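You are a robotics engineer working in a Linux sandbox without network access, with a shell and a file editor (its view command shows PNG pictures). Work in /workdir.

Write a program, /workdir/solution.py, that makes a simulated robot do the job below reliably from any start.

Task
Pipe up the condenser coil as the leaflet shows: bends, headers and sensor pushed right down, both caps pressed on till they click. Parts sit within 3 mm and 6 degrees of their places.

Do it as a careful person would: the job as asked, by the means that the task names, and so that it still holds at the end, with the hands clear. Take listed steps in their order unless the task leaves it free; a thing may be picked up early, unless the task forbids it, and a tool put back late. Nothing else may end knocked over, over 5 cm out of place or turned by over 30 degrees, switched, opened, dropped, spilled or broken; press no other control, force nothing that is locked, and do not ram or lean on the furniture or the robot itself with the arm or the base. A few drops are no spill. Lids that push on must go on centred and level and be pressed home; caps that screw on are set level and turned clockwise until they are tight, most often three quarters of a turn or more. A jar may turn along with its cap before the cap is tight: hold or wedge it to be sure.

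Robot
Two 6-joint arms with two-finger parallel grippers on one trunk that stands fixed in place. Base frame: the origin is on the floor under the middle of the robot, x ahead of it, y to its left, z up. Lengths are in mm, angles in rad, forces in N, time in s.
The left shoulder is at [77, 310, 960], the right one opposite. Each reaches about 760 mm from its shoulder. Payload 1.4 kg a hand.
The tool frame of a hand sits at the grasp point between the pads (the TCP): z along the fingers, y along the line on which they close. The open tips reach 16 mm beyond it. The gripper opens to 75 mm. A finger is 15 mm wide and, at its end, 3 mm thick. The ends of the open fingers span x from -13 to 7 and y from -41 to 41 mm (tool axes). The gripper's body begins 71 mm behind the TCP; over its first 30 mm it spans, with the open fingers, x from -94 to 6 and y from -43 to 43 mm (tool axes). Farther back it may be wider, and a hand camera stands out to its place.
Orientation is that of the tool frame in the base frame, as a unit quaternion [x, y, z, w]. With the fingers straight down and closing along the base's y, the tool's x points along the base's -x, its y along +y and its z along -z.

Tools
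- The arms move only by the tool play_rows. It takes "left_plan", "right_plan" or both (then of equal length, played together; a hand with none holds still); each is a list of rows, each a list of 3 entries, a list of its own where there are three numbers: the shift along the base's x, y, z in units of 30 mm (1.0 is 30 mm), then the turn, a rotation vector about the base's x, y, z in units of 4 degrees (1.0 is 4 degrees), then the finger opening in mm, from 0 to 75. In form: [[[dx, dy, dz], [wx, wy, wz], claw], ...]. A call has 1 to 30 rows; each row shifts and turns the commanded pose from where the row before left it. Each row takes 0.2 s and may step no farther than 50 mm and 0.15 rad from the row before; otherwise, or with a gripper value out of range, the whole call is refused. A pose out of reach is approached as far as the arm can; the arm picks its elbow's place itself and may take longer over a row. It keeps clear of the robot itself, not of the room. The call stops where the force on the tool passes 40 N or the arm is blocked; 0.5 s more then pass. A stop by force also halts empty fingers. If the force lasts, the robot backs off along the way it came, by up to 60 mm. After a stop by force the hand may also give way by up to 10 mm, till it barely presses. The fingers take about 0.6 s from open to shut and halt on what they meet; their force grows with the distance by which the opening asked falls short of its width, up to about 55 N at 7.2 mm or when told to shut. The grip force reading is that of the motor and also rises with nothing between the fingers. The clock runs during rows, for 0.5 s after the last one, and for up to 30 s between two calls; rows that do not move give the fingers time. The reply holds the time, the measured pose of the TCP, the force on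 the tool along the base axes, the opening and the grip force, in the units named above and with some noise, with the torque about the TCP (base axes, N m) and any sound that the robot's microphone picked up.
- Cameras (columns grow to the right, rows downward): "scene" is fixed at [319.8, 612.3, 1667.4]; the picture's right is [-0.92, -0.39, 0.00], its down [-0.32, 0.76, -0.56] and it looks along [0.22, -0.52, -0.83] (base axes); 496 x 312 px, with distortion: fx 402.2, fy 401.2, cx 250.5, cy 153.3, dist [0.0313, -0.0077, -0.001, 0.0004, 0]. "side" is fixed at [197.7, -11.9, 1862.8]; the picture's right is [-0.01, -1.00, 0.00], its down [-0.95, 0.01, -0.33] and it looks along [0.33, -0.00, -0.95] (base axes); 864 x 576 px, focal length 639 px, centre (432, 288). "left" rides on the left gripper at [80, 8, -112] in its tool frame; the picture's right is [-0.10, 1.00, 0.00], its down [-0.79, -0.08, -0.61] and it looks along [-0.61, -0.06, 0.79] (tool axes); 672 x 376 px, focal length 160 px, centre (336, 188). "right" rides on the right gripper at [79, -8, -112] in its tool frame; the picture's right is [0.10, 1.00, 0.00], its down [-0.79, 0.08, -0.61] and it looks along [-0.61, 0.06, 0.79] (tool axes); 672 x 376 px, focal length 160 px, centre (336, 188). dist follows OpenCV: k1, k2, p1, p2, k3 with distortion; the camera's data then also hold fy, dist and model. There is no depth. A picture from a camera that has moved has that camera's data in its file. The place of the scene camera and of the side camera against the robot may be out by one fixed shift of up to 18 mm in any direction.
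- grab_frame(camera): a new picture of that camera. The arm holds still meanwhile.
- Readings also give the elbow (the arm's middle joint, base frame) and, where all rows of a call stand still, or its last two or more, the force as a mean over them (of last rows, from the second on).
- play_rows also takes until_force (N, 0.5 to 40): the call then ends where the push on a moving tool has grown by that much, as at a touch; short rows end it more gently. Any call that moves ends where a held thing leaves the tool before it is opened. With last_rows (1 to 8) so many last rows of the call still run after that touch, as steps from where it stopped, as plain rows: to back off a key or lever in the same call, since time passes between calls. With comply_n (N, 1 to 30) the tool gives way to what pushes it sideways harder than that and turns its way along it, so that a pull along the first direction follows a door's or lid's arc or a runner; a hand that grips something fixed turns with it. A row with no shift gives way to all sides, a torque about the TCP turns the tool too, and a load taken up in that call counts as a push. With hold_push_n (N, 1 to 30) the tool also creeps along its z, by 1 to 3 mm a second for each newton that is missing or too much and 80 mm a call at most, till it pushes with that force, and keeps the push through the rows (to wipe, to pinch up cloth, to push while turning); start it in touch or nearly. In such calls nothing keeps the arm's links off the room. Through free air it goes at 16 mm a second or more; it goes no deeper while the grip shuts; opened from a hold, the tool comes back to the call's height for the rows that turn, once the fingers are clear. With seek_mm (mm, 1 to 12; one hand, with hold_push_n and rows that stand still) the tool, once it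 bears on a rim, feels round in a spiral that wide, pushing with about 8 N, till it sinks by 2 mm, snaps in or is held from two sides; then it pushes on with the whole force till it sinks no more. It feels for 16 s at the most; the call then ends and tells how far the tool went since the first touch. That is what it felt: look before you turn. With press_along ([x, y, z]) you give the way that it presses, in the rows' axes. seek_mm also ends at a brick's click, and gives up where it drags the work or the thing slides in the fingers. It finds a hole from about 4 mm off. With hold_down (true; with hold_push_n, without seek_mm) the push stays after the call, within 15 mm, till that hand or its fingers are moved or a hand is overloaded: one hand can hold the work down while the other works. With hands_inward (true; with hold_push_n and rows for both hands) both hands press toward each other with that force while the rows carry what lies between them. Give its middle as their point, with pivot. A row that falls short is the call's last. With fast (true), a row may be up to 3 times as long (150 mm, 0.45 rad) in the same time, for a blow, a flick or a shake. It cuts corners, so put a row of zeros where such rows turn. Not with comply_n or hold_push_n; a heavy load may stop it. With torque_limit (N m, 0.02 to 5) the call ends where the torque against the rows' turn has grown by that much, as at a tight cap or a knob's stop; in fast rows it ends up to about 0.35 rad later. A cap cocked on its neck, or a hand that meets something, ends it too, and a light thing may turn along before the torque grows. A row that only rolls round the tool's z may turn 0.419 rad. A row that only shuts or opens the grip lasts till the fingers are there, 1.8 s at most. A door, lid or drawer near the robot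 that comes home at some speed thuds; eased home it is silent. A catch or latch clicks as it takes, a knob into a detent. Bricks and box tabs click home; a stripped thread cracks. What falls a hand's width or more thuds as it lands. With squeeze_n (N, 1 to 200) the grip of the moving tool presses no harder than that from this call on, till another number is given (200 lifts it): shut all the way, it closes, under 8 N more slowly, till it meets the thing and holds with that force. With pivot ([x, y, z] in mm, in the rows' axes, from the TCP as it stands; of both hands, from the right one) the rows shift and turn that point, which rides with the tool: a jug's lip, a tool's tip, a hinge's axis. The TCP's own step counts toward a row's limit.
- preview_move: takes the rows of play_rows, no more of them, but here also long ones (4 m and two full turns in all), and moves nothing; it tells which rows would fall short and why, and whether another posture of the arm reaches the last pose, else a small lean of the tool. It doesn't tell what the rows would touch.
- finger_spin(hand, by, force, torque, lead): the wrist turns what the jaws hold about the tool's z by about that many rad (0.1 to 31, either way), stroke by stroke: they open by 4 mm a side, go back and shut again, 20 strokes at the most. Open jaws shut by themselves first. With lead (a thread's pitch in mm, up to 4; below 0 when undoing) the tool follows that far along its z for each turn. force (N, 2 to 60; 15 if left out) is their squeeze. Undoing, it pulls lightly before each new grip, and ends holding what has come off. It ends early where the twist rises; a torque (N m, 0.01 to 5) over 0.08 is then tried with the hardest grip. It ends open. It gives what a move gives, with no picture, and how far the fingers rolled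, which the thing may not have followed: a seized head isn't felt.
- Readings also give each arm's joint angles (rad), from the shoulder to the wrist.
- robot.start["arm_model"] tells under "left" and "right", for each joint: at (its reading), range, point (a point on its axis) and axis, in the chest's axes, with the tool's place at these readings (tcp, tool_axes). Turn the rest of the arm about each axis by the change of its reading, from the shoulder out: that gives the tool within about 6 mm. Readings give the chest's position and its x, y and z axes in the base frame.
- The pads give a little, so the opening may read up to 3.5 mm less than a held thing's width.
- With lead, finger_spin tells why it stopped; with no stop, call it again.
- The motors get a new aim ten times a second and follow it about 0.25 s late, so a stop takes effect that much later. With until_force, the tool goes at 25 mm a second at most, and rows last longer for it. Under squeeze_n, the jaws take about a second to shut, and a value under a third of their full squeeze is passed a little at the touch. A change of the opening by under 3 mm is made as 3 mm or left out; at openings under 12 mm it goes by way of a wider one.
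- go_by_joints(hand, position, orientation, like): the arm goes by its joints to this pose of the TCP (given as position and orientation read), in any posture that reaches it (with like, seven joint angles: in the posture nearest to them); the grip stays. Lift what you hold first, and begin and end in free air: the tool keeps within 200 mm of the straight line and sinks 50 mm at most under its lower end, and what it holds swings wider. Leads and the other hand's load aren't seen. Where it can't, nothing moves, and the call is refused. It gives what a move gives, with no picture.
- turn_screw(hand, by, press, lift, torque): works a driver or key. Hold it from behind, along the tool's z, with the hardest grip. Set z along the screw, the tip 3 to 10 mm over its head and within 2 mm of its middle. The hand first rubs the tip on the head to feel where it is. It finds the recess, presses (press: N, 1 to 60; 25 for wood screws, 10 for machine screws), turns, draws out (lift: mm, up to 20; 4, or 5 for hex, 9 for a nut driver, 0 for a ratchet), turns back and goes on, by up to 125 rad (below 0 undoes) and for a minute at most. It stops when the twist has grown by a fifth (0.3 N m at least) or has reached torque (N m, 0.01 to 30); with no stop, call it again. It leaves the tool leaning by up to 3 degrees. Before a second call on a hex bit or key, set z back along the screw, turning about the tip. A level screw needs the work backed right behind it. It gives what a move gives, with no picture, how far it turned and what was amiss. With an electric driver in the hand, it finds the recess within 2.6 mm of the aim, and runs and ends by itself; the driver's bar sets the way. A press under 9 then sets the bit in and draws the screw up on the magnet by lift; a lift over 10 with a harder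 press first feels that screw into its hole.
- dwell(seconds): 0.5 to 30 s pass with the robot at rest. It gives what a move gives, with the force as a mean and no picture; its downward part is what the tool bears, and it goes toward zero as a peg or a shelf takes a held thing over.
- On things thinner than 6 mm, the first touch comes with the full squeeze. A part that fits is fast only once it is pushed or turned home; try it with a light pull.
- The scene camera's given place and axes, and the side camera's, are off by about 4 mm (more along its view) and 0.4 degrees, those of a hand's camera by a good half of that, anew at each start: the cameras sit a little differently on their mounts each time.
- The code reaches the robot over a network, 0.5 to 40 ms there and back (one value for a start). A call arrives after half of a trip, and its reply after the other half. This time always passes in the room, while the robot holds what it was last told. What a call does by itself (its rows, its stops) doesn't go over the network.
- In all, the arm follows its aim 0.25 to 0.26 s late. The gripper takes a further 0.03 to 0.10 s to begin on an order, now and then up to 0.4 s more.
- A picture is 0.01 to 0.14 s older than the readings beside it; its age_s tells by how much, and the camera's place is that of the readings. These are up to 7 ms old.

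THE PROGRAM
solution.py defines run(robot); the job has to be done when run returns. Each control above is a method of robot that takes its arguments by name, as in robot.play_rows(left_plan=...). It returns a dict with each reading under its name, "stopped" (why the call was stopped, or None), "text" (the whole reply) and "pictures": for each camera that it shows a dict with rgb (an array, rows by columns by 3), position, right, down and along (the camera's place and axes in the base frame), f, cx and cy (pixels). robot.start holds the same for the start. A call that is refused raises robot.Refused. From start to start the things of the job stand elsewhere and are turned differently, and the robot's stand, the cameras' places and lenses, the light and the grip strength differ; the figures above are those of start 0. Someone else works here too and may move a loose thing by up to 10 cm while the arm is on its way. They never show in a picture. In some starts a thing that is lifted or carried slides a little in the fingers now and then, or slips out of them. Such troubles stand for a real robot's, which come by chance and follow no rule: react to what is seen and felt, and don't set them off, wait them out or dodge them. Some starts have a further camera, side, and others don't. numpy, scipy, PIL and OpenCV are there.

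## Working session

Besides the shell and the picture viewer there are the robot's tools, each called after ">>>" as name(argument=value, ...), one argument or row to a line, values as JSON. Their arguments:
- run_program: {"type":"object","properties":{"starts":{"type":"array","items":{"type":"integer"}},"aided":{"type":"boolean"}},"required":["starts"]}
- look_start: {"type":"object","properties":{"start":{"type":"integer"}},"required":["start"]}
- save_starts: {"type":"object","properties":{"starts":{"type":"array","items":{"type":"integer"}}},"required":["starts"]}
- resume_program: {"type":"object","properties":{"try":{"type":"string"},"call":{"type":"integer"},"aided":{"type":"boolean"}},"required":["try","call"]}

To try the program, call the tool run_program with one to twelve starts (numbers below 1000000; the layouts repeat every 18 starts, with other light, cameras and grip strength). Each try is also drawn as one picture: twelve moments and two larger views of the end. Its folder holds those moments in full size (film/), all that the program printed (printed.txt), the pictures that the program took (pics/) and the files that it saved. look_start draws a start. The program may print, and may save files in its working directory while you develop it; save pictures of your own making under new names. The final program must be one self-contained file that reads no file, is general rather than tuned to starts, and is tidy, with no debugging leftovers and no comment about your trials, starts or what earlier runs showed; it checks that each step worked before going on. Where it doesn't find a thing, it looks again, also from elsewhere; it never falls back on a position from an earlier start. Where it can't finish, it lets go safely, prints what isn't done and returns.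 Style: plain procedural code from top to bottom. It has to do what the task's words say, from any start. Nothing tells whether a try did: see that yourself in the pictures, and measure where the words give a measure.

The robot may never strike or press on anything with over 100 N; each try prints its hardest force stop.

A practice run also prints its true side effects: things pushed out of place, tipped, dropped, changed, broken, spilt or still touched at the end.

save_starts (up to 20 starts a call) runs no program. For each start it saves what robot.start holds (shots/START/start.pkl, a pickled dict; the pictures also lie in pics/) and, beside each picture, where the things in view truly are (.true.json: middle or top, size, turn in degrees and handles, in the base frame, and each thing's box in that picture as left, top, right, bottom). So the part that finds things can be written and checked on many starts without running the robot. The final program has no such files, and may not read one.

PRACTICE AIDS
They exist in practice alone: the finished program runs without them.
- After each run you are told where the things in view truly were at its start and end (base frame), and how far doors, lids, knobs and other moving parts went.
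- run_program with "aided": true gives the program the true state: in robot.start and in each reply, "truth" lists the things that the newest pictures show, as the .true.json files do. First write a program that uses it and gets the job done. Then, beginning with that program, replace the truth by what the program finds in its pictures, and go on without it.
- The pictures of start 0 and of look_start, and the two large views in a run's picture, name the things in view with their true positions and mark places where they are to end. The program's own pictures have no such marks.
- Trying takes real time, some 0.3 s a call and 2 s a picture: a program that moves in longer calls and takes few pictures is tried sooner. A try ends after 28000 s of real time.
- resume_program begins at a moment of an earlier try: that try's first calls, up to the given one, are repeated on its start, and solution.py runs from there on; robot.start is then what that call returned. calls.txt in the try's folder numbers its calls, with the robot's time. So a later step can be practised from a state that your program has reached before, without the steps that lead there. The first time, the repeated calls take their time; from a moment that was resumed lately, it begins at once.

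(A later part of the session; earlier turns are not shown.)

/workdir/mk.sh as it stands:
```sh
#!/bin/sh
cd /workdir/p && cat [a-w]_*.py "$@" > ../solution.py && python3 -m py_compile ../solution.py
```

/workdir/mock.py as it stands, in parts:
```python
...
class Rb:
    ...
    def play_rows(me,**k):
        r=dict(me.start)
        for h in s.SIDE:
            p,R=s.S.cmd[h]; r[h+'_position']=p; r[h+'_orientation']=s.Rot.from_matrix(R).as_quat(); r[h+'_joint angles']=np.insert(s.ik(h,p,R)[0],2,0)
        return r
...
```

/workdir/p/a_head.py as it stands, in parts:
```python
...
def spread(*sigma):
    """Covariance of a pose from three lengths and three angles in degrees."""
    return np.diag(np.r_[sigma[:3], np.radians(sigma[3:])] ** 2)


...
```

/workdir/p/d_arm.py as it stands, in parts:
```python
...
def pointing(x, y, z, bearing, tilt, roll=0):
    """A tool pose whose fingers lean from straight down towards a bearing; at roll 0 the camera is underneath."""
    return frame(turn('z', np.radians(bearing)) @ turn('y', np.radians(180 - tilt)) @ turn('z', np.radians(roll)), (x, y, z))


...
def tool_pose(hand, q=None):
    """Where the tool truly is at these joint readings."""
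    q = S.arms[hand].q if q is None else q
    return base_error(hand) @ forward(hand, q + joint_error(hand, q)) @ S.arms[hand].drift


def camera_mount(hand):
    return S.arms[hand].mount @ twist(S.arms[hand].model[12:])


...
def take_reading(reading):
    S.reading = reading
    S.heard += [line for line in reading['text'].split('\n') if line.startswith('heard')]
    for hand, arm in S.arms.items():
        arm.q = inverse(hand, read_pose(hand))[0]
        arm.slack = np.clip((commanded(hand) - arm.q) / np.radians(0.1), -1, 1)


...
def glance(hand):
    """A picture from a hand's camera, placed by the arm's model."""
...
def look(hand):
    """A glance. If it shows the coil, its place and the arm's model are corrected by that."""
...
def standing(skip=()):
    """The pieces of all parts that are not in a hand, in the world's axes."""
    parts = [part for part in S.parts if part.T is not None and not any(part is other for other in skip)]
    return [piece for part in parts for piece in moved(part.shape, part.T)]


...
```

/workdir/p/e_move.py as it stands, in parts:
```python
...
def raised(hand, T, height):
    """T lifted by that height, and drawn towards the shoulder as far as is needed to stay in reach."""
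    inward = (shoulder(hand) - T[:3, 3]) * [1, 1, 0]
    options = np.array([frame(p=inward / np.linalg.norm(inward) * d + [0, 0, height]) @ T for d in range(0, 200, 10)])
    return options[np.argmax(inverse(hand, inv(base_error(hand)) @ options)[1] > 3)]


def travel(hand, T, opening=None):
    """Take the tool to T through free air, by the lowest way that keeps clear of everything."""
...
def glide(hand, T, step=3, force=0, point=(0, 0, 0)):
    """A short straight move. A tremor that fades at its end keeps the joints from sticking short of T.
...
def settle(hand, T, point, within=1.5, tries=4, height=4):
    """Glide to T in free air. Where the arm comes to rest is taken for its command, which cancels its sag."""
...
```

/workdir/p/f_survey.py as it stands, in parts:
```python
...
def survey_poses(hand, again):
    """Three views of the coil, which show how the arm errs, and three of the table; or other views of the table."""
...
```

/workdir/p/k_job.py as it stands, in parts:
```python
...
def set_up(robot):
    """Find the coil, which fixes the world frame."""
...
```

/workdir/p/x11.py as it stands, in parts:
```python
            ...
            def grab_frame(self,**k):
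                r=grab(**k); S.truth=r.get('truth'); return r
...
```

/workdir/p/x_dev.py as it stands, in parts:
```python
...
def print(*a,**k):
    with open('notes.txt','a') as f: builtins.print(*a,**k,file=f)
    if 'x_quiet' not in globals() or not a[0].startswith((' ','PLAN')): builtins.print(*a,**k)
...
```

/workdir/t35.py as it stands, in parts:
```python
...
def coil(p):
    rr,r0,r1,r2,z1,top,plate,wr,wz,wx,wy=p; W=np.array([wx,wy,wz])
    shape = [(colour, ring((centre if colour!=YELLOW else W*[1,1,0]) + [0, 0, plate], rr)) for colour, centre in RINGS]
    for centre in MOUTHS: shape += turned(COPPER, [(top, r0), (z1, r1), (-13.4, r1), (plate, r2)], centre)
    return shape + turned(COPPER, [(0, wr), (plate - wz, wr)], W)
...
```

View /workdir/runs/037_start260/strip.png

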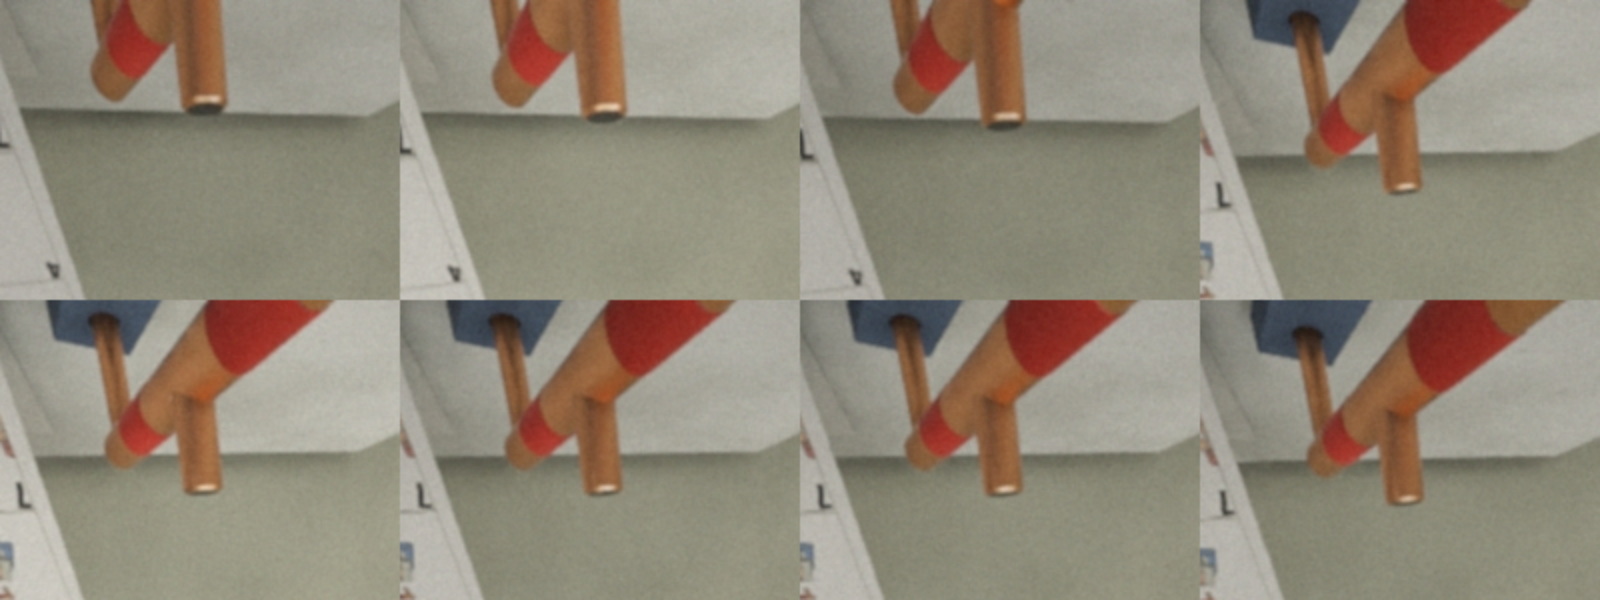

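```bash
cd /workdir; cat > p/x12.py <<'E'
def series(hand,tag):
    out=[]; arm=S.arms[hand]
    for k in range(4):
        v=glance(hand)
        f=fit([v],COIL,S.coil,spread(8,8,8,2,2,2),(8,6,4,3,2,1.5,1.5),standing())
        true=S.coil@inv(f.T)@v.T@inv(camera_mount(hand))
        out.append((true[:3,3],tool_pose(hand)[:3,3],f.score))
        if k==0: 
            for _ in range(5): S.robot.grab_frame(camera='scene') if 0 else None
        if k<3: take_reading(S.robot.play_rows(**{hand+'_plan':[[[0,0,0],[0,0,0],arm.opening]]}))
    print(tag,'true',*[(o[0]-out[-1][0]).round(1) for o in out[:-1]],'read',*[(o[1]-out[-1][1]).round(1) for o in out[:-1]],'gap',(out[-1][0]-out[-1][1]).round(1),[round(float(o[2]),2) for o in out])
def run(robot):
    set_up(robot)
    for hand in SIDE:
        use(hand); s=SIDE[hand]; x,y=S.coil[:2,3]
        for T in survey_poses(hand,False)[:3]:
            travel(hand,T,40); look(hand)
        for T in survey_poses(hand,False)[:2]:
            travel(hand,T,40); series(hand,'survey')
        for dx,dy,tilt in ((33,90,52),(-33,60,40),(33,-20,56)):
            travel(hand,pointing(450,s*200,800,0,30))
            T=pointing(x+dx,y+s*dy,885,0,tilt)
            travel(hand,raised(hand,T,45)); series(hand,'travel')
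            settle(hand,up(9)@T,PAD,3); series(hand,'settle')
            glide(hand,T); series(hand,'glide')
            travel(hand,raised(hand,T,45))
    use(None)
E
./mk.sh x_dev.py x12.py
```

```text
(no output)
```

>>> run_program(
  starts=[260,254],
  aided=true,
)

```text
start 260: the program crashed; ended at 97 s after 84 calls; force stops 0; side effects: none; picture: runs/038_start260/film.png
truly, at the start (base frame, mm): copper coil bend middle [500.0, 173.0, 766.0], turned -4.0 degrees; copper coil bend middle [497.0, 131.0, 766.0], turned -4.0 degrees; copper coil bend middle [494.0, 89.0, 766.0], turned -4.0 degrees; copper coil bend middle [492.0, 47.0, 766.0], turned -4.0 degrees; copper coil bend middle [489.0, 5.0, 766.0], turned -4.0 degrees; copper coil bend middle [486.0, -37.0, 766.0], turned -4.0 degrees; copper coil bend middle [483.0, -79.0, 766.0], turned -4.0 degrees; copper coil bend middle [481.0, -121.0, 766.0], turned -4.0 degrees; copper coil bend middle [478.0, -163.0, 766.0], turned -4.0 degrees; copper coil bend middle [475.0, -204.0, 766.0], turned -4.0 degrees; inlet header middle [774.0, 341.0, 793.0], turned -15.0 degrees; outlet header middle [677.0, -211.0, 793.0], turned -1.0 degrees; yellow coil sensor middle [567.0, -277.0, 767.0], turned 10.0 degrees; red header cap middle [605.0, 312.0, 749.0], turned 125.0 degrees; blue header cap middle [710.0, -333.0, 749.0], turned -111.0 degrees
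truly, at the end (base frame, mm): copper coil bend middle [500.0, 173.0, 766.0], turned -4.0 degrees; copper coil bend middle [497.0, 131.0, 766.0], turned -4.0 degrees; copper coil bend middle [494.0, 89.0, 766.0], turned -4.0 degrees; copper coil bend middle [492.0, 47.0, 766.0], turned -4.0 degrees; copper coil bend middle [489.0, 5.0, 766.0], turned -4.0 degrees; copper coil bend middle [486.0, -37.0, 766.0], turned -4.0 degrees; copper coil bend middle [483.0, -79.0, 766.0], turned -4.0 degrees; copper coil bend middle [481.0, -121.0, 766.0], turned -4.0 degrees; copper coil bend middle [478.0, -163.0, 766.0], turned -4.0 degrees; copper coil bend middle [475.0, -204.0, 766.0], turned -4.0 degrees; inlet header middle [774.0, 341.0, 793.0], turned -15.0 degrees; outlet header middle [677.0, -211.0, 793.0], turned -1.0 degrees; yellow coil sensor middle [567.0, -277.0, 767.0], turned 10.0 degrees; red header cap middle [605.0, 312.0, 749.0], turned 125.0 degrees; blue header cap middle [710.0, -333.0, 749.0], turned -111.0 degrees; bend holder block middle [487.0, -16.0, 747.0], turned -94.0 degrees
survey true [-0.1 -0.3 -0.1] [-0.2 -0.2 -0. ] [ 0.2 -0.2 -0.3] read [-0.1 -0.  -0. ] [-0.1 -0.  -0. ] [-0. -0. -0.] gap [-1.2 -0.6 -0.5] [0.83, 0.8, 0.82, 0.83]
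survey true [0.8 1.  0.3] [ 0.2 -0.   0.1] [0.5 0.  0.2] read [0.4 0.9 0.2] [0.  0.1 0.1] [0.  0.1 0. ] gap [-0.3 -0.3  0. ] [0.81, 0.82, 0.84, 0.84]
travel true [ 0.1 -0.1  0.6] [ 0.  -0.1  0.4] [ 0.1 -0.   0.1] read [ 0.1 -0.1  0.7] [-0.  -0.   0.4] [-0.  -0.   0.3] gap [-5.5  2.  -2.4] [0.77, 0.77, 0.78, 0.76]
    settle [ 0.12 -0.37 -0.05]
settle true [-0.1  0.   0. ] [-0.1  0.   0. ] [-0.  0.  0.] read [ 0.1  0.4 -0.2] [ 0. -0.  0.] [0. 0. 0.] gap [-6.6  2.3 -2.1] [0.77, 0.78, 0.79, 0.79]
glide true [-0.   0.  -0.1] [ 0.  0. -0.] [ 0.  0. -0.] read [ 0.   0.3 -0.5] [ 0.   0.  -0.1] [ 0.   0.  -0.1] gap [-6.   2.1 -1.9] [0.78, 0.79, 0.75, 0.79]
travel true [ 6.1 -2.  12.2] [0.1 0.1 0.2] [0.1 0.1 0.1] read [ 1.4 -0.3  4.3] [0.1 0.1 0.6] [0.  0.1 0.5] gap [-3.6  0.6 -0.9] [0.82, 0.81, 0.82, 0.83]
    settle [-0.65  0.63 -0.44]
settle true [ 0.1 -0.  -0.1] [-0.2 -0.  -0. ] [-0.1  0.  -0.1] read [0.1 0.2 0.2] [-0.  -0.1  0.1] [-0.  0.  0.] gap [-4.   1.6 -1. ] [0.8, 0.83, 0.8, 0.8]
glide true [-0.   0.  -0.1] [-0.  -0.  -0.1] [-0.1 -0.  -0. ] read [-0.1 -0.4 -0.1] [-0.  0. -0.] [-0.  0. -0.] gap [-3.3  0.5 -1.1] [0.81, 0.82, 0.8, 0.82]
travel true [0.3 0.  0.7] [0.3 0.  0.3] [0.1 0.  0.1] read [0.3 0.3 0.6] [0.2 0.2 0.4] [0.1 0.1 0.2] gap [-1.9  2.5 -1.8] [0.81, 0.81, 0.82, 0.81]
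Traceback (most recent call last):
  File "solution.py", line 1940, in run
    settle(hand,up(9)@T,PAD,3); series(hand,'settle')
    ~~~~~~^^^^^^^^^^^^^^^^^^^^
  File "solution.py", line 747, in settle
    raise Trouble('a pose is out of reach')
<run_path>.Trouble: a pose is out of reach

start 254: the program crashed; ended at 115 s after 88 calls; force stops 0; side effects: none; picture: runs/038_start254/film.png
truly, at the start (base frame, mm): copper coil bend middle [467.0, 172.0, 766.0], turned 3.0 degrees; copper coil bend middle [469.0, 130.0, 766.0], turned 3.0 degrees; copper coil bend middle [471.0, 88.0, 766.0], turned 3.0 degrees; copper coil bend middle [473.0, 46.0, 766.0], turned 3.0 degrees; copper coil bend middle [475.0, 4.0, 766.0], turned 3.0 degrees; copper coil bend middle [477.0, -38.0, 766.0], turned 3.0 degrees; copper coil bend middle [479.0, -80.0, 766.0], turned 3.0 degrees; copper coil bend middle [482.0, -122.0, 766.0], turned 3.0 degrees; copper coil bend middle [484.0, -164.0, 766.0], turned 3.0 degrees; copper coil bend middle [486.0, -206.0, 766.0], turned 3.0 degrees; inlet header middle [666.0, 281.0, 793.0], turned 3.0 degrees; outlet header middle [682.0, -258.0, 793.0], turned 0.0 degrees; yellow coil sensor middle [540.0, -254.0, 767.0], turned -176.0 degrees; red header cap middle [705.0, 344.0, 749.0], turned -115.0 degrees; blue header cap middle [666.0, -418.0, 749.0], turned 157.0 degrees; bend holder block middle [476.0, -17.0, 747.0], turned -87.0 degrees
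truly, at the end (base frame, mm): copper coil bend middle [467.0, 172.0, 766.0], turned 3.0 degrees; copper coil bend middle [469.0, 130.0, 766.0], turned 3.0 degrees; copper coil bend middle [471.0, 88.0, 766.0], turned 3.0 degrees; copper coil bend middle [473.0, 46.0, 766.0], turned 3.0 degrees; copper coil bend middle [475.0, 4.0, 766.0], turned 3.0 degrees; copper coil bend middle [477.0, -38.0, 766.0], turned 3.0 degrees; copper coil bend middle [479.0, -80.0, 766.0], turned 3.0 degrees; copper coil bend middle [482.0, -122.0, 766.0], turned 3.0 degrees; copper coil bend middle [484.0, -164.0, 766.0], turned 3.0 degrees; copper coil bend middle [486.0, -206.0, 766.0], turned 3.0 degrees; inlet header middle [666.0, 281.0, 793.0], turned 3.0 degrees; outlet header middle [682.0, -258.0, 793.0], turned 0.0 degrees; yellow coil sensor middle [540.0, -254.0, 767.0], turned -176.0 degrees; red header cap middle [705.0, 344.0, 749.0], turned -115.0 degrees; blue header cap middle [666.0, -418.0, 749.0], turned 157.0 degrees; bend holder block middle [476.0, -17.0, 747.0], turned -87.0 degrees
survey true [-0.6  0.  -0.8] [-0.1 -0.1 -0.1] [-0.2 -0.1 -0.1] read [-0.2  0.5 -1. ] [-0.1 -0.  -0. ] [-0.  0. -0.] gap [-0.4  0.6 -0.5] [0.89, 0.87, 0.88, 0.88]
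survey true [-0.1  0.   0.3] [-0.1 -0.   0.1] [0.1 0.1 0.1] read [-0.  -0.   0.1] [-0.1 -0.   0.1] [-0.1 -0.   0.1] gap [-0.2  0.  -0.3] [0.89, 0.9, 0.88, 0.89]
travel true [ 0.1  0.3 -0.1] [ 0.   0.2 -0. ] [ 0.1  0.1 -0. ] read [ 0.   0.2 -0.1] [ 0.   0.1 -0. ] [ 0.  0. -0.] gap [-0.9  1.  -0.3] [0.79, 0.79, 0.79, 0.8]
    settle [-0.15 -1.27  4.23]
    settle [ -1.24   1.32 -11.17]
    settle [-0.53 -0.85  0.6 ]
settle true [-0.   0.1 -0.1] [ 0.   0.1 -0. ] [ 0.  0. -0.] read [-0.1 -0.2 -0.9] [ 0.   0.2 -0.1] [-0.   0.  -0.1] gap [-0.1  1.5 -0.8] [0.75, 0.75, 0.77, 0.75]
glide true [ 0.  -0.   0.1] [ 0.  -0.   0.1] [ 0. -0.  0.] read [ 0.   0.2 -0.1] [ 0. -0.  0.] [ 0. -0.  0.] gap [-0.2  1.1 -0.5] [0.76, 0.77, 0.77, 0.77]
travel true [ 0.   0.2 -0. ] [ 0.   0.1 -0. ] [0.1 0.  0. ] read [-0.   0.2  0. ] [-0.   0.1 -0. ] [-0.   0.1 -0. ] gap [-0.6  0.7 -0.4] [0.87, 0.87, 0.85, 0.86]
    settle [2.56 0.51 5.43]
    settle [-2.2   0.49 -6.67]
    settle [-1.81  0.85 -2.91]
settle true [-0.1  0.  -0.1] [-0.1  0.  -0.1] [-0.1  0.  -0. ] read [-0.2 -0.4 -0.5] [-0.   0.  -0.1] [-0.   0.  -0.1] gap [-0.9  0.4 -1. ] [0.88, 0.89, 0.9, 0.89]
glide true [0.1 0.  0.1] [ 0.  -0.   0.1] [-0. -0.  0.] read [ 0.2 -0.1  0.7] [ 0.  -0.1  0. ] [ 0.  -0.1  0. ] gap [-0.5  0.5  0. ] [0.88, 0.88, 0.88, 0.87]
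travel true [0.1 0.1 0.1] [0.  0.1 0.1] [0.  0.1 0. ] read [ 0.1  0.2 -0.1] [ 0.1  0.  -0. ] [-0.  0.  0.] gap [-0.1  0.7 -0.2] [0.86, 0.87, 0.87, 0.86]
Traceback (most recent call last):
  File "solution.py", line 1940, in run
    settle(hand,up(9)@T,PAD,3); series(hand,'settle')
    ~~~~~~^^^^^^^^^^^^^^^^^^^^
  File "solution.py", line 747, in settle
    raise Trouble('a pose is out of reach')
<run_path>.Trouble: a pose is out of reach
```

```bash
cd /workdir; cat t53.py; for r in runs/03[2-5]_*; do [ -f $r/notes.txt ] && awk -v r=$(basename $r) '/^PLAN/{p=$0} /sunk/{s=$0} /STOP/{st=$0} /wiggled/{split(p,a," "); t=p; sub(/.*tilt/,"tilt",t); sub(/cant [-0-9]* /,"",t); sub(/margin.*/,"",t); w=$0; sub(/\] \[.*/,"]",w); sub(/\] \[.*/,"]",s); getline n1; getline n2; print r,a[2],a[3],a[4],t,s,w,"|",substr(n1,1,40),"|",substr(n2,1,50)}' $r/notes.txt; done | sed 's/  */ /g' | cut -c1-230
```

```text
import glob,re,collections,sys
st=collections.defaultdict(collections.Counter)
for f in sorted(sum([glob.glob('runs/%s_start*/notes.txt'%r) for r in sys.argv[1:]],[])):
    for blk in open(f).read().split('PLAN ')[1:]:
        head=blk.split('\n')[0]
        if 'VIA' in head: continue
        n=blk.count('    aim ')
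        if not n: continue
        kind=re.search(r's +([a-z ]+?) (left|right)',head).group(1); w=re.search(r'cant -?\d+ ([\d.]+)',head).group(1); tilt=int(re.search(r'tilt (-?\d+)',head).group(1))
        key=kind+' '+w+(' steep' if kind=='bend' and tilt<46 else ' flat' if kind=='bend' else '')
        st[key][(n,'w' if 'wiggled' in blk and n==1 else '')]+=1
        if n>2: print(f[5:17],n,head[:90])
for k,c in sorted(st.items()): print(k,sorted(c.items()))
034_start237 263s bend right tilt 54 50.8 66.8 sunk [ 0.36 -0.46 6.91] wiggled [ 0.61 -1.07 7.69] | lifted [0.6 0.69 2.73] | held True [ 0.12 -0.17 0.15] 0.93 200 [ 0.58 
034_start237 263s bend right tilt 54 50.8 66.8 sunk [ 5.28 0.98 10.39] wiggled [-1.02 0.31 6.09] | held True [-0.46 -0.03 -0.02] 0.93 1 | centred [ 2.86 -0.29 12.49] [-0.61 0.22] 2.92
034_start237 263s bend right tilt 54 50.8 66.8 sunk [-0.6 0.46 8.02] wiggled [-0.82 -0.15 7.46] | held True [-0.51 -0.76 0.16] 0.94 1 | centred [ 1.23 -0.55 12.21] [-0.49 0.52] 1.43
034_start237 263s bend right tilt 54 50.8 66.8 sunk [-0.55 1.06 9.77] wiggled [-0.8 -0.92 7.61] | lifted [0.09 0.89 2.59] | held True [-1.28 -0.27 -0.46] 0.9 187 [ 0.94 -
034_start237 263s bend right tilt 54 50.8 66.8 sunk [ 8.64 0.23 11.54] wiggled [-0.64 -1.21 6.78] | held True [-0.32 -0.18 -0.04] 0.91 1 | centred [ 3.92 -1.3 12.66] [-0.87 0.86] 4.17
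034_start237 263s bend right tilt 54 50.8 66.8 sunk [-0.16 0.91 9.15] wiggled [-0.14 -0.14 7.55] | lifted [-0.42 -0.36 -1.3 ] | held True [-0.55 0.08 -0.3 ] 0.89 184 [ 0.82 
034_start237 263s bend right tilt 54 50.8 66.8 sunk [ 6.07 -0.1 11.51] wiggled [-0.96 -1.63 7.66] | lifted [1.07 1.68 3. ] | held True [-0.46 -1.08 0.15] 0.86 178 [ 0.81 
034_start237 263s bend right tilt 54 50.8 66.8 sunk [ 4.31 0.82 11.88] wiggled [-3.23 -1.61 8.72] | lifted [ 0.49 -0.7 3.37] | bend: the part does not go home 687.1 []
034_start237 1681s bend right tilt 48 50.8 66.8 sunk [ 4.96 1.27 11.28] wiggled [-2.91 -2.64 10.25] | lifted [ -9.91 -3.85 -11.59] | held True [ 0.55 -0.33 0.16] 0.85 176 [-0.03 
034_start237 1992s outlet header tilt 60 12.7 28.7 sunk [ 0.93 -0.23 9.4 ] wiggled [-0.89 -1.47 3.58] | held True [ 0.45 -0.36 -0.32] 0.83 3 | centred [-0.83 -0.73 0.55] [0.56 0.14] 1.39
034_start238 524s bend left tilt 33 12.7 28.7 sunk [ 1.86 1.18 11.02] wiggled [1.75 0.52 5.9 ] | held True [-0.46 -0.53 -0.2 ] 0.68 7 | slid 0.74 88 True [0.28 0.51 3.85] [-0.29 -0.1
034_start241 1456s sensor right tilt 49 15.7 41.7 sunk [ 5.1 -2.39 21.38] wiggled [ -8.93 -12.98 6.07] | held True [-0.4 0.14 -0.1 ] 0.82 8 | centred [ 5.77 -6.67 5.9 ] [-0.89 0.78] 8.82
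034_start241 1456s sensor right tilt 49 15.7 41.7 sunk [ 6.59 3.36 19.16] wiggled [ -4.02 -13.33 14.69] | held True [-0.25 -1.01 0.05] 0.87 8 | centred [ 5.19 -6.17 14. ] [-0.54 0.26] 8.06
034_start243 58s bend left tilt 40 50.8 66.8 sunk [ 5.66 0.15 11.56] wiggled [0.36 1.17 3.54] | held True [-0.88 -0.14 0.17] 0.83 1 | centred [-0.14 -0.21 3.18] [0.5 0.8] 0.27
034_start245 558s bend left tilt 33 12.7 28.7 sunk [ 5.24 1.19 12.28] wiggled [1.15 0.21 2.18] | held True [-0.23 0.09 -0.06] 0.7 71 | slid 0.75 97 True [-0.2 0.28 -7.81] [0.05 1.
034_start247 676s bend right tilt 51 12.7 28.7 sunk [ 4.09 0.32 11.96] wiggled [-0.89 0.76 9.5 ] | lifted [ 1.14 -0.56 5.09] | held True [-0.46 -0.44 -0.14] 0.78 162 [0.17 0
034_start247 676s bend right tilt 51 12.7 28.7 sunk [ 5.99 1.72 12.44] wiggled [-0.56 -1.41 4.72] | held True [-0.5 0.16 -0.03] 0.61 9 | slid 0.62 99 False [-0.24 0.14 0.23] [-0.45 
034_start249 1296s outlet header tilt 60 12.7 28.7 sunk [0.97 0.61 8.11] wiggled [ 0.84 -1.69 2.94] | held True [ 0.65 0.24 -0.13] 0.74 2 | centred [0.99 1. 2.62] [-1.09 -0.84] 1.52
035_start254 187s bend right tilt 55 50.8 66.8 sunk [0.71 0.38 8.86] wiggled [-10.67 0.92 -5.74] | bend: the part is not in the hand 267.2 | seen bend 2 True 0.14 39 [ 0.07 -0.15 -0.05] [
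035_start254 1349s inlet header tilt 64 15.8 31.8 sunk [ 0.47 -0.2 10.22] wiggled [-0.61 2.69 5.12] | held True [ 0.43 -0.33 -0.09] 0.77 5 | centred [-0.57 0.78 0.83] [0.14 0.19] 1.91
035_start255 114s bend left tilt 54 50.8 66.8 sunk [0.48 1.24 9.84] wiggled [-11.64 3.92 -19.84] | settle [ 0.21 -0.06 -1.82] | held False [0. 0. 0.] 0.87 182 [ 0.85 0.68 -0
035_start255 114s bend left tilt 54 50.8 66.8 sunk [ 6.46 -0.16 11.97] wiggled [-2.95 1.8 4.53] | held True [-0.46 -0.36 -1.01] 0.85 1 | centred [-0.76 0.22 4.45] [ 0.09 -0.73] 0.81
035_start255 852s bend left tilt 57 12.7 28.7 sunk [ 3.17 -1.51 6.74] wiggled [ 2.21 -1.05 10.89] | settle [-0.43 0.49 -1.75] | held True [ 0.14 -0.04 -0.04] 0.77 121 [-0.31 
035_start255 1455s sensor right tilt 49 15.7 41.7 sunk [ 2.64 1. 22.32] wiggled [ 0.55 -1.4 9.71] | held True [ 0.24 -0.65 0.07] 0.73 8 | centred [0.66 0.15 8.67] [ 0.02 -0.41] 0.68
035_start260 127s bend right tilt 57 50.8 66.8 sunk [ 2.03 0.3 10.83] wiggled [-6.03 0.89 2.95] | STOP stopped in row 8 (right hand): | bend: the part is not in the hand 203.8 []
035_start260 1920s sensor right tilt 58 15.7 41.7 sunk [-0.11 1.07 21.79] wiggled [-0.87 -1.63 8.96] | held True [-0.48 -0.57 -0.31] 0.91 8 | centred [-0.04 0.13 6.99] [-0.03 -0.21] 0.14
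035_start263 893s outlet header tilt 52 12.7 28.7 sunk [ 6.9 1.68 13.02] wiggled [-1.91 -0.31 3.21] | held True [-0.61 0.07 0.08] 0.8 37 | centred [-0.38 -0.09 1. ] [-0.02 0.04] 1.15
035_start263 1104s blue cap tilt 52 18 34 sunk [ 3.99 0.61 16.26] wiggled [-1.15 -7.58 3.94] | held True [-0.85 -0.45 -0.04] 0.92 7 | centred [ 0.54 -0.78 1.81] [-0.32 0.17] 0.95
035_start263 1219s sensor right tilt 58 15.7 41.7 sunk [ 5.48 -0.96 18.72] wiggled [ -5.49 -18.49 2.71] | held True [-0.33 -0.52 0.09] 0.94 7 | centred [ 7.25 -3.13 1.52] [-1.12 0.16] 7.9
035_start263 1219s sensor right tilt 58 15.7 41.7 sunk [ 6.35 3.17 20.54] wiggled [ -8.01 -14.11 5.02] | held True [ 0.03 -0.65 0.24] 0.82 7 | centred [ 7.55 -2.73 2.05] [-1.09 0.49] 8.03
```

```bash
cd /workdir; sed -n '/^PLAN 114s/,/^PLAN/p' runs/035_start255/notes.txt | cut -c1-200; sed -n '/^PLAN 127s/,/^PLAN/p' runs/035_start260/notes.txt | cut -c1-200; cat t52.py
```

```text
PLAN 114s  bend left 106 [430. 242. 740.] lean 0 tilt 54 cant 0 50.8 66.8 margin [42. 17.] gap [6. 4.] sight 1.0 
    found 1.0 298 [ 0.47 -3.34 -0.17  0.03 -0.05  0.55]
    settle [ 0.26 -0.03  0.56]
    found 0.93 229 [ 1.45 -0.22 -0.59  0.    0.01  0.04]
    settle [-0.28  1.24 -1.89]
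    found 0.72 164 [ 0.11 -0.35 -0.31  0.02 -0.01  0.  ]
    aside [-1.51 -1.07 -0.4 ]
    grip 49.3 50.8
    settle [-0.8  -0.74 -0.96]
    held False [0. 0. 0.] 0.84 185 [ 0.92  0.02  0.01  0.13  0.13 -0.01] 49.3
    aim [-1.63  0.48]
    settle [ 0.7   1.32 -0.97]
    held True [ 0.38  0.45 -1.81] 0.88 197 [ 0.86  0.12 -0.05 -0.16  0.28  0.18] 49.3
    hover [-2.51  2.19  7.83] [ 0.44 -0.45] 3.35
    settle [ 1.34 -0.51  0.58]
    settle [-0.95 -1.19 -1.82]
    settle [-3.46 -0.27 -3.04]
    held True [-0.46  1.71 -1.1 ] 0.86 170 [ 0.79 -0.01 -0.05 -0.35  0.52 -0.06] 49.3
    hover [-2.17  1.86 -2.41] [ 0.45 -0.19] 2.91
    settle [-0.42  0.73  0.18]
    held True [ 0.03  0.67 -0.93] 0.89 194 [ 0.89 -0.08 -0.09 -0.    0.09  0.12] 49.3
    hover [-1.09 -0.1  -0.51] [-0.33  0.34] 1.19
    sunk [0.27 1.09 7.72] [-0.45  0.14]
    sunk [0.48 1.24 9.84] [-0.98  0.06]
    wiggled [-11.64   3.92 -19.84] [ 5.37 -1.75]
    settle [ 0.21 -0.06 -1.82]
    held False [0. 0. 0.] 0.87 182 [ 0.85  0.68 -0.24 -0.48  0.19  0.19] 49.3
    aim [0.38 0.35]
    settle [-0.15  0.68  2.08]
    held True [ 0.51  0.96 -1.18] 0.89 182 [ 0.83  0.59 -0.3  -0.62  0.14  0.23] 49.3
    hover [-1.71  1.29 11.18] [0.39 0.14] 2.16
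    settle [ 0.88 -1.28  0.52]
    settle [-0.15  0.17 -3.12]
    held True [ 0.07  1.47 -0.97] 0.91 167 [ 0.82  0.72 -0.27 -0.78  0.27  0.31] 49.3
    hover [ 0.15  0.64 -2.9 ] [ 0.58 -0.28] 0.67
    sunk [ 0.54  1.44 11.4 ] [-0.54  0.11]
    sunk [ 6.46 -0.16 11.97] [-2.02  0.51]
    wiggled [-2.95  1.8   4.53] [-0.37  0.47]
    held True [-0.46 -0.36 -1.01] 0.85 116 [ 0.59  0.39 -0.31 -0.68  0.69  0.27] 49.3
    centred [-0.76  0.22  4.45] [ 0.09 -0.73] 0.81
    held True [-0.38 -0.76 -0.66] 0.85 116 [ 0.56  0.39 -0.37 -0.66  0.7   0.28] 49.3
    pushed [-0.76  0.29  4.39] [-0.13 -0.64]
    held True [-0.29 -0.7  -0.82] 0.87 121 [ 0.53  0.43 -0.39 -0.65  0.78  0.36] 49.3
    pushed [-0.57  0.29  4.85] [-0.31 -0.02]
    held True [-0.58 -0.02 -0.52] 0.86 120 [ 0.55  0.44 -0.38 -0.72  0.78  0.31] 49.3
    pushed [-0.48  0.28  4.48] [-0.01 -0.59]
    seen bend 1 True 0.99 163 [ 0.01 -0.04  0.88] [ 0.32 -0.15]
PLAN 264s VIA bend right 114 [ 506. -268.  747.] lean 0 tilt 0 cant 0 12.7 28.7 margin [27. 47.] gap [ 6. 12.] sight 1.0 
PLAN 127s  bend right 89 [ 490. -207.  747.] lean 0 tilt 57 cant 0 50.8 66.8 margin [12. 26.] gap [4. 4.] sight 1.0 
    found 0.97 143 [ 0.4  -2.93 -1.22 -0.    0.02  0.  ]
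    settle [-2.02  0.41 -1.14]
    found 0.81 97 [-0.53 -0.02 -0.41 -0.02  0.02  0.03]
    settle [ 0.86 -0.02  0.36]
    found 0.71 75 [ 0.33  0.25 -0.2  -0.01 -0.   -0.  ]
    aside [ 0.   -0.25  0.62]
    grip 49.2 50.8
    settle [ 0.59 -1.68 -1.64]
    held True [ 0.15 -0.8  -0.37] 0.93 200 [ 0.79  0.36  0.1   0.02  0.03 -0.46] 49.2
    aim [-1.27 -0.56]
    settle [-0.86 -1.74 -3.77]
    held True [ 0.29  0.36 -0.19] 0.94 205 [ 0.86  0.44  0.16 -0.2  -0.14 -0.51] 49.2
    hover [-1.07  0.13  5.4 ] [0.69 0.85] 1.09
    settle [-0.8   1.74  0.86]
    settle [ 0.61  1.38 -0.55]
    settle [-0.17  0.47  1.87]
    held True [-0.42 -0.05 -0.07] 0.95 209 [ 0.83  0.36  0.16 -0.21  0.03 -0.36] 49.2
    hover [ 0.44 -0.19  2.59] [ 0.01 -0.18] 0.49
    sunk [ 0.77  0.62 11.06] [-0.5  -0.14]
    sunk [ 2.03  0.3  10.83] [-1.18 -0.12]
    wiggled [-6.03  0.89  2.95] [1.44 0.71]
    STOP stopped in row 8 (right hand): the held thing left the tool; the commanded pose is now the measured one
bend: the part is not in the hand 203.8 []
    seen bend 1 True 0.95 151 [-0.07  0.16  0.67] [-1.08  0.28]
    survey [] inl 0.54 0.80 out 0.57 0.88 ben 0.62 0.79 ben 0.62 0.79 ben 0.61 0.80 ben 0.60 0.70 ben 0.60 0.81 ben 0.59 0.81 ben 0.58 0.78 ben 0.57 0.62 red 0.89 0.87 blu 0.86 0.98 sen 0.82 0.87
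PLAN 268s  bend left 79 [510. 129. 746.] lean 0 tilt 48 cant 0 50.8 66.8 margin [21. 30.] gap [4. 2.] sight 1.0 
from lg import *
import builtins
d,t0,t1=sys.argv[1],float(sys.argv[2]),float(sys.argv[3])
ims=[];names=[]
for e in load(d):
    if t0<=e['time']<=t1 and e['tag']=='held':
        tr=[a for a in e['truth'] or [] if 'bend' in a['name'] and 'holder' not in a['name'] and a['centre'][2]>850 and a['centre'][2]!=862]
        builtins.print(e['time'],e['Tp'][:3,3].round(1),(e['Tp'][:3,3]-e['coil'][:3,3]).round(1),round(yaw_of(e['Tp'])-yaw_of(e['coil']),1),[(a['centre'],a['yaw'],a['tilt']) for a in tr])
        if e['Tp'][2,3]<857: ims.append(partview(e,e['kind'],130,(400,320),True)); names.append('%.0f'%e['time'])
mont(ims[:6],3,'v/a.png',names)
```

```bash
cd /workdir; awk '$2>140 && $2<215' runs/035_start255/calls.txt | tr '\n' ';'; echo; awk '$2>215 && $2<275' runs/035_start254/calls.txt | tr '\n' ';'
cat > solution.py <<'E'
import numpy as np,cv2
def run(robot):
    ims=[]; r=robot.start; h='left' if r['left_position'][0]>r['right_position'][0] else 'right'
    print(r['time'],r[h+'_position'],r[h+'_joint angles'],r[h+'_contact_force'])
    for k in range(4):
        r=robot.grab_frame(camera=h); p=r['pictures'][h]
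        print(p['position'],p.get('age_s'))
        ims.append(np.array(p['rgb'])[60:260,200:480,::-1])
        r=robot.dwell(seconds=0.5); print(r['time'],r[h+'_position'],r[h+'_joint angles'],r[h+'_contact_force'])
    cv2.imwrite('strip.png',cv2.resize(np.vstack([np.hstack(ims[:2]),np.hstack(ims[2:])]),None,fx=2,fy=2))
E
```

```text
54 144.3 s play_rows;55 144.3 s grab_frame;56 149.6 s play_rows;57 149.6 s grab_frame;58 154.0 s play_rows;59 158.1 s play_rows;60 162.1 s play_rows;61 162.1 s grab_frame;62 166.1 s play_rows;63 166.2 s grab_frame;64 171.8 s play_rows;65 176.5 s play_rows;66 181.5 s play_rows;67 186.4 s play_rows;68 191.6 s play_rows;69 197.6 s play_rows;70 198.5 s play_rows;71 198.5 s grab_frame;72 203.8 s play_rows;73 203.8 s grab_frame;74 208.3 s play_rows;75 212.3 s play_rows;76 212.3 s grab_frame;
81 215.4 s play_rows;82 215.4 s grab_frame;83 219.4 s play_rows;84 219.4 s grab_frame;85 220.6 s play_rows;86 226.9 s play_rows;87 231.6 s play_rows;88 231.6 s grab_frame;89 236.8 s play_rows;90 236.8 s grab_frame;91 240.9 s play_rows;92 240.9 s grab_frame;93 246.6 s play_rows;94 251.3 s play_rows;95 256.3 s play_rows;96 261.7 s play_rows;97 267.2 s play_rows;98 273.7 s play_rows;
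```

>>> resume_program(
  try="035_start255",
  call=68,
)

```text
start 255: the program ran to its end; ended at 196 s after 8 calls; force stops 0; side effects: coil bend0 is still touched; picture: runs/039_start255/film.png
truly, at the start (base frame, mm): copper coil bend middle [482.0, 182.0, 761.0], turned 100.0 degrees; copper coil bend middle [482.0, 87.0, 766.0], turned 3.0 degrees; copper coil bend middle [485.0, 46.0, 766.0], turned 3.0 degrees; copper coil bend middle [487.0, 4.0, 766.0], turned 3.0 degrees; copper coil bend middle [490.0, -38.0, 766.0], turned 3.0 degrees; copper coil bend middle [492.0, -80.0, 766.0], turned 3.0 degrees; copper coil bend middle [495.0, -122.0, 766.0], turned 3.0 degrees; copper coil bend middle [497.0, -164.0, 766.0], turned 3.0 degrees; copper coil bend middle [500.0, -206.0, 766.0], turned 3.0 degrees; copper coil bend middle [502.0, -248.0, 766.0], turned 3.0 degrees; inlet header middle [708.0, 255.0, 793.0], turned -20.0 degrees; outlet header middle [683.0, -265.0, 793.0], turned 9.0 degrees; yellow coil sensor middle [486.0, -394.0, 767.0], turned -92.0 degrees; red header cap middle [561.0, 242.0, 749.0], turned -120.0 degrees; blue header cap middle [765.0, -412.0, 749.0], turned -10.0 degrees
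truly, at the end (base frame, mm): copper coil bend middle [688.0, 86.0, 866.0], turned -88.0 degrees; copper coil bend middle [482.0, 87.0, 766.0], turned 3.0 degrees; copper coil bend middle [485.0, 46.0, 766.0], turned 3.0 degrees; copper coil bend middle [487.0, 4.0, 766.0], turned 3.0 degrees; copper coil bend middle [490.0, -38.0, 766.0], turned 3.0 degrees; copper coil bend middle [492.0, -80.0, 766.0], turned 3.0 degrees; copper coil bend middle [495.0, -122.0, 766.0], turned 3.0 degrees; copper coil bend middle [497.0, -164.0, 766.0], turned 3.0 degrees; copper coil bend middle [500.0, -206.0, 766.0], turned 3.0 degrees; copper coil bend middle [502.0, -248.0, 766.0], turned 3.0 degrees; inlet header middle [708.0, 255.0, 793.0], turned -20.0 degrees; outlet header middle [683.0, -265.0, 793.0], turned 9.0 degrees; yellow coil sensor middle [486.0, -394.0, 767.0], turned -92.0 degrees; red header cap middle [561.0, 242.0, 749.0], turned -120.0 degrees; blue header cap middle [765.0, -412.0, 749.0], turned -10.0 degrees; header holder block middle [708.0, 255.0, 747.0], turned -110.0 degrees
191.6 [677.7, 94.7, 832.8] [0.386, 1.288, 0.0, 0.508, 0.625, 1.895, 0.272] [0.8, -0.4, -4.4]
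[542.2  97.3 856.3] 0.102
192.7 [691.4, 90.1, 856.2] [0.386, 1.279, 0.0, 0.473, 0.586, 1.902, 0.271] [8.8, -2.3, 1.5]
[554.6  92.  869.9] 0.1
193.8 [691.5, 90.1, 856.2] [0.386, 1.279, 0.0, 0.475, 0.586, 1.904, 0.271] [8.2, -2.6, 0.6]
[554.7  92.  869.8] 0.099
194.8 [691.6, 90.2, 856.2] [0.386, 1.279, 0.0, 0.476, 0.585, 1.904, 0.272] [7.8, -2.5, -0.1]
[554.7  91.9 869.7] 0.121
195.9 [691.6, 90.2, 856.2] [0.386, 1.279, 0.0, 0.476, 0.585, 1.906, 0.272] [8.7, -2.3, 0.0]
```

>>> resume_program(
  try="035_start255",
  call=67,
)

```text
start 255: the program ran to its end; ended at 191 s after 8 calls; force stops 0; side effects: coil bend0 is still touched; picture: runs/040_start255/film.png
truly, at the start (base frame, mm): copper coil bend middle [482.0, 182.0, 761.0], turned 100.0 degrees; copper coil bend middle [482.0, 87.0, 766.0], turned 3.0 degrees; copper coil bend middle [485.0, 46.0, 766.0], turned 3.0 degrees; copper coil bend middle [487.0, 4.0, 766.0], turned 3.0 degrees; copper coil bend middle [490.0, -38.0, 766.0], turned 3.0 degrees; copper coil bend middle [492.0, -80.0, 766.0], turned 3.0 degrees; copper coil bend middle [495.0, -122.0, 766.0], turned 3.0 degrees; copper coil bend middle [497.0, -164.0, 766.0], turned 3.0 degrees; copper coil bend middle [500.0, -206.0, 766.0], turned 3.0 degrees; copper coil bend middle [502.0, -248.0, 766.0], turned 3.0 degrees; inlet header middle [708.0, 255.0, 793.0], turned -20.0 degrees; outlet header middle [683.0, -265.0, 793.0], turned 9.0 degrees; yellow coil sensor middle [486.0, -394.0, 767.0], turned -92.0 degrees; red header cap middle [561.0, 242.0, 749.0], turned -120.0 degrees; blue header cap middle [765.0, -412.0, 749.0], turned -10.0 degrees
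truly, at the end (base frame, mm): copper coil bend middle [687.0, 86.0, 870.0], turned -89.0 degrees; copper coil bend middle [482.0, 87.0, 766.0], turned 3.0 degrees; copper coil bend middle [485.0, 46.0, 766.0], turned 3.0 degrees; copper coil bend middle [487.0, 4.0, 766.0], turned 3.0 degrees; copper coil bend middle [490.0, -38.0, 766.0], turned 3.0 degrees; copper coil bend middle [492.0, -80.0, 766.0], turned 3.0 degrees; copper coil bend middle [495.0, -122.0, 766.0], turned 3.0 degrees; copper coil bend middle [497.0, -164.0, 766.0], turned 3.0 degrees; copper coil bend middle [500.0, -206.0, 766.0], turned 3.0 degrees; copper coil bend middle [502.0, -248.0, 766.0], turned 3.0 degrees; inlet header middle [708.0, 255.0, 793.0], turned -20.0 degrees; outlet header middle [683.0, -265.0, 793.0], turned 9.0 degrees; yellow coil sensor middle [486.0, -394.0, 767.0], turned -92.0 degrees; red header cap middle [561.0, 242.0, 749.0], turned -120.0 degrees; blue header cap middle [765.0, -412.0, 749.0], turned -10.0 degrees; header holder block middle [708.0, 255.0, 747.0], turned -110.0 degrees
186.4 [690.2, 92.5, 859.3] [0.382, 1.203, 0.0, 0.627, 0.49, 1.897, 0.269] [-3.9, 0.4, -4.2]
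[552.8  95.4 870. ] 0.097
187.5 [689.5, 92.7, 858.3] [0.382, 1.203, 0.0, 0.628, 0.492, 1.897, 0.271] [-2.3, 0.9, -1.9]
[552.7  95.3 870. ] 0.096
188.6 [689.5, 92.7, 858.4] [0.382, 1.203, 0.0, 0.628, 0.492, 1.897, 0.271] [-2.4, 0.4, -2.1]
[552.7  95.3 870.1] 0.094
189.7 [689.5, 92.7, 858.5] [0.382, 1.203, 0.0, 0.627, 0.492, 1.897, 0.271] [-2.6, 1.0, -2.2]
[552.7  95.3 870.1] 0.117
190.7 [689.5, 92.7, 858.5] [0.382, 1.203, 0.0, 0.627, 0.494, 1.897, 0.271] [-1.4, -0.1, -2.5]
```

```bash
cd /workdir; awk '$2>170 && $2<206' runs/035_start260/calls.txt | tr '\n' ';'
cat > solution.py <<'E'
import numpy as np,cv2
def run(robot):
    r=robot.start; h='left' if r['left_position'][0]>r['right_position'][0] else 'right'
    print(r['time'],r[h+'_position'],r[h+'_joint angles'],r[h+'_contact_force'],r[h+'_width'])
    r=robot.grab_frame(camera=h); p=r['pictures'][h]
    print([(t['centre'],t['yaw'],t['tilt']) for t in r['truth'] if 'bend' in t['name'] and t['centre'][2]>850])
    cv2.imwrite('strip.png',cv2.resize(np.array(p['rgb'])[100:240,240:440,::-1],None,fx=4,fy=4,interpolation=2))
E
```

```text
64 172.3 s play_rows;65 176.2 s play_rows;66 180.1 s play_rows;67 180.2 s grab_frame;68 186.2 s play_rows;69 190.9 s play_rows;70 196.0 s play_rows;71 201.6 s play_rows;72 203.8 s play_rows;
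```

>>> resume_program(
  try="035_start254",
  call=94,
  aided=true,
)

```text
start 254: the program ran to its end; ended at 251 s after 1 calls; force stops 0; side effects: coil bend9 is still touched; picture: runs/041_start254/film.png
truly, at the start (base frame, mm): copper coil bend middle [467.0, 172.0, 766.0], turned 3.0 degrees; copper coil bend middle [469.0, 130.0, 766.0], turned 3.0 degrees; copper coil bend middle [471.0, 88.0, 766.0], turned 3.0 degrees; copper coil bend middle [473.0, 46.0, 766.0], turned 3.0 degrees; copper coil bend middle [475.0, 4.0, 766.0], turned 3.0 degrees; copper coil bend middle [477.0, -38.0, 766.0], turned 3.0 degrees; copper coil bend middle [479.0, -80.0, 766.0], turned 3.0 degrees; copper coil bend middle [482.0, -122.0, 766.0], turned 3.0 degrees; copper coil bend middle [484.0, -164.0, 766.0], turned 3.0 degrees; copper coil bend middle [486.0, -206.0, 766.0], turned 3.0 degrees; inlet header middle [666.0, 281.0, 793.0], turned 3.0 degrees; outlet header middle [682.0, -258.0, 793.0], turned 0.0 degrees; yellow coil sensor middle [540.0, -254.0, 767.0], turned -176.0 degrees; red header cap middle [705.0, 344.0, 749.0], turned -115.0 degrees; blue header cap middle [666.0, -418.0, 749.0], turned 157.0 degrees; bend holder block middle [476.0, -17.0, 747.0], turned -87.0 degrees
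truly, at the end (base frame, mm): copper coil bend middle [688.0, 86.0, 862.0], turned 91.0 degrees; copper coil bend middle [470.0, 130.0, 766.0], turned 3.0 degrees; copper coil bend middle [472.0, 88.0, 766.0], turned 3.0 degrees; copper coil bend middle [474.0, 46.0, 766.0], turned 3.0 degrees; copper coil bend middle [476.0, 4.0, 766.0], turned 3.0 degrees; copper coil bend middle [478.0, -38.0, 766.0], turned 3.0 degrees; copper coil bend middle [480.0, -80.0, 766.0], turned 3.0 degrees; copper coil bend middle [482.0, -122.0, 766.0], turned 3.0 degrees; copper coil bend middle [484.0, -164.0, 766.0], turned 3.0 degrees; copper coil bend middle [688.0, -67.0, 872.0], turned 88.0 degrees; inlet header middle [666.0, 281.0, 793.0], turned 3.0 degrees; outlet header middle [682.0, -258.0, 793.0], turned 0.0 degrees; yellow coil sensor middle [540.0, -254.0, 767.0], turned -176.0 degrees; red header cap middle [705.0, 344.0, 749.0], turned -115.0 degrees; blue header cap middle [666.0, -418.0, 749.0], turned 157.0 degrees; header holder block middle [682.0, -258.0, 747.0], turned -90.0 degrees
251.3 [673.2, -64.6, 880.9] [0.442, 0.99, 0.0, 1.047, 0.134, 1.937, 0.262] [-4.5, -2.2, 0.4] 49.0
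[([688.0, 86.0, 862.0], 91.0, 0), ([688.0, -67.0, 872.0], 88.0, 1)]
```

>>> resume_program(
  try="035_start254",
  call=96,
  aided=true,
)

```text
start 254: the program ran to its end; ended at 262 s after 1 calls; force stops 0; side effects: coil bend9 is still touched; picture: runs/042_start254/film.png
truly, at the start (base frame, mm): copper coil bend middle [467.0, 172.0, 766.0], turned 3.0 degrees; copper coil bend middle [469.0, 130.0, 766.0], turned 3.0 degrees; copper coil bend middle [471.0, 88.0, 766.0], turned 3.0 degrees; copper coil bend middle [473.0, 46.0, 766.0], turned 3.0 degrees; copper coil bend middle [475.0, 4.0, 766.0], turned 3.0 degrees; copper coil bend middle [477.0, -38.0, 766.0], turned 3.0 degrees; copper coil bend middle [479.0, -80.0, 766.0], turned 3.0 degrees; copper coil bend middle [482.0, -122.0, 766.0], turned 3.0 degrees; copper coil bend middle [484.0, -164.0, 766.0], turned 3.0 degrees; copper coil bend middle [486.0, -206.0, 766.0], turned 3.0 degrees; inlet header middle [666.0, 281.0, 793.0], turned 3.0 degrees; outlet header middle [682.0, -258.0, 793.0], turned 0.0 degrees; yellow coil sensor middle [540.0, -254.0, 767.0], turned -176.0 degrees; red header cap middle [705.0, 344.0, 749.0], turned -115.0 degrees; blue header cap middle [666.0, -418.0, 749.0], turned 157.0 degrees; bend holder block middle [476.0, -17.0, 747.0], turned -87.0 degrees
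truly, at the end (base frame, mm): copper coil bend middle [688.0, 86.0, 862.0], turned 91.0 degrees; copper coil bend middle [470.0, 130.0, 766.0], turned 3.0 degrees; copper coil bend middle [472.0, 88.0, 766.0], turned 3.0 degrees; copper coil bend middle [474.0, 46.0, 766.0], turned 3.0 degrees; copper coil bend middle [476.0, 4.0, 766.0], turned 3.0 degrees; copper coil bend middle [478.0, -38.0, 766.0], turned 3.0 degrees; copper coil bend middle [480.0, -80.0, 766.0], turned 3.0 degrees; copper coil bend middle [482.0, -122.0, 766.0], turned 3.0 degrees; copper coil bend middle [484.0, -164.0, 766.0], turned 3.0 degrees; copper coil bend middle [683.0, -67.0, 870.0], turned 91.0 degrees; inlet header middle [666.0, 281.0, 793.0], turned 3.0 degrees; outlet header middle [682.0, -258.0, 793.0], turned 0.0 degrees; yellow coil sensor middle [540.0, -254.0, 767.0], turned -176.0 degrees; red header cap middle [705.0, 344.0, 749.0], turned -115.0 degrees; blue header cap middle [666.0, -418.0, 749.0], turned 157.0 degrees; header holder block middle [682.0, -258.0, 747.0], turned -90.0 degrees
261.7 [667.0, -68.5, 881.4] [0.424, 0.962, 0.0, 1.075, 0.161, 1.866, 0.215] [-2.9, -0.1, 1.2] 46.8
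[([688.0, 86.0, 862.0], 91.0, 0), ([683.0, -67.0, 870.0], 91.0, 15)]
```

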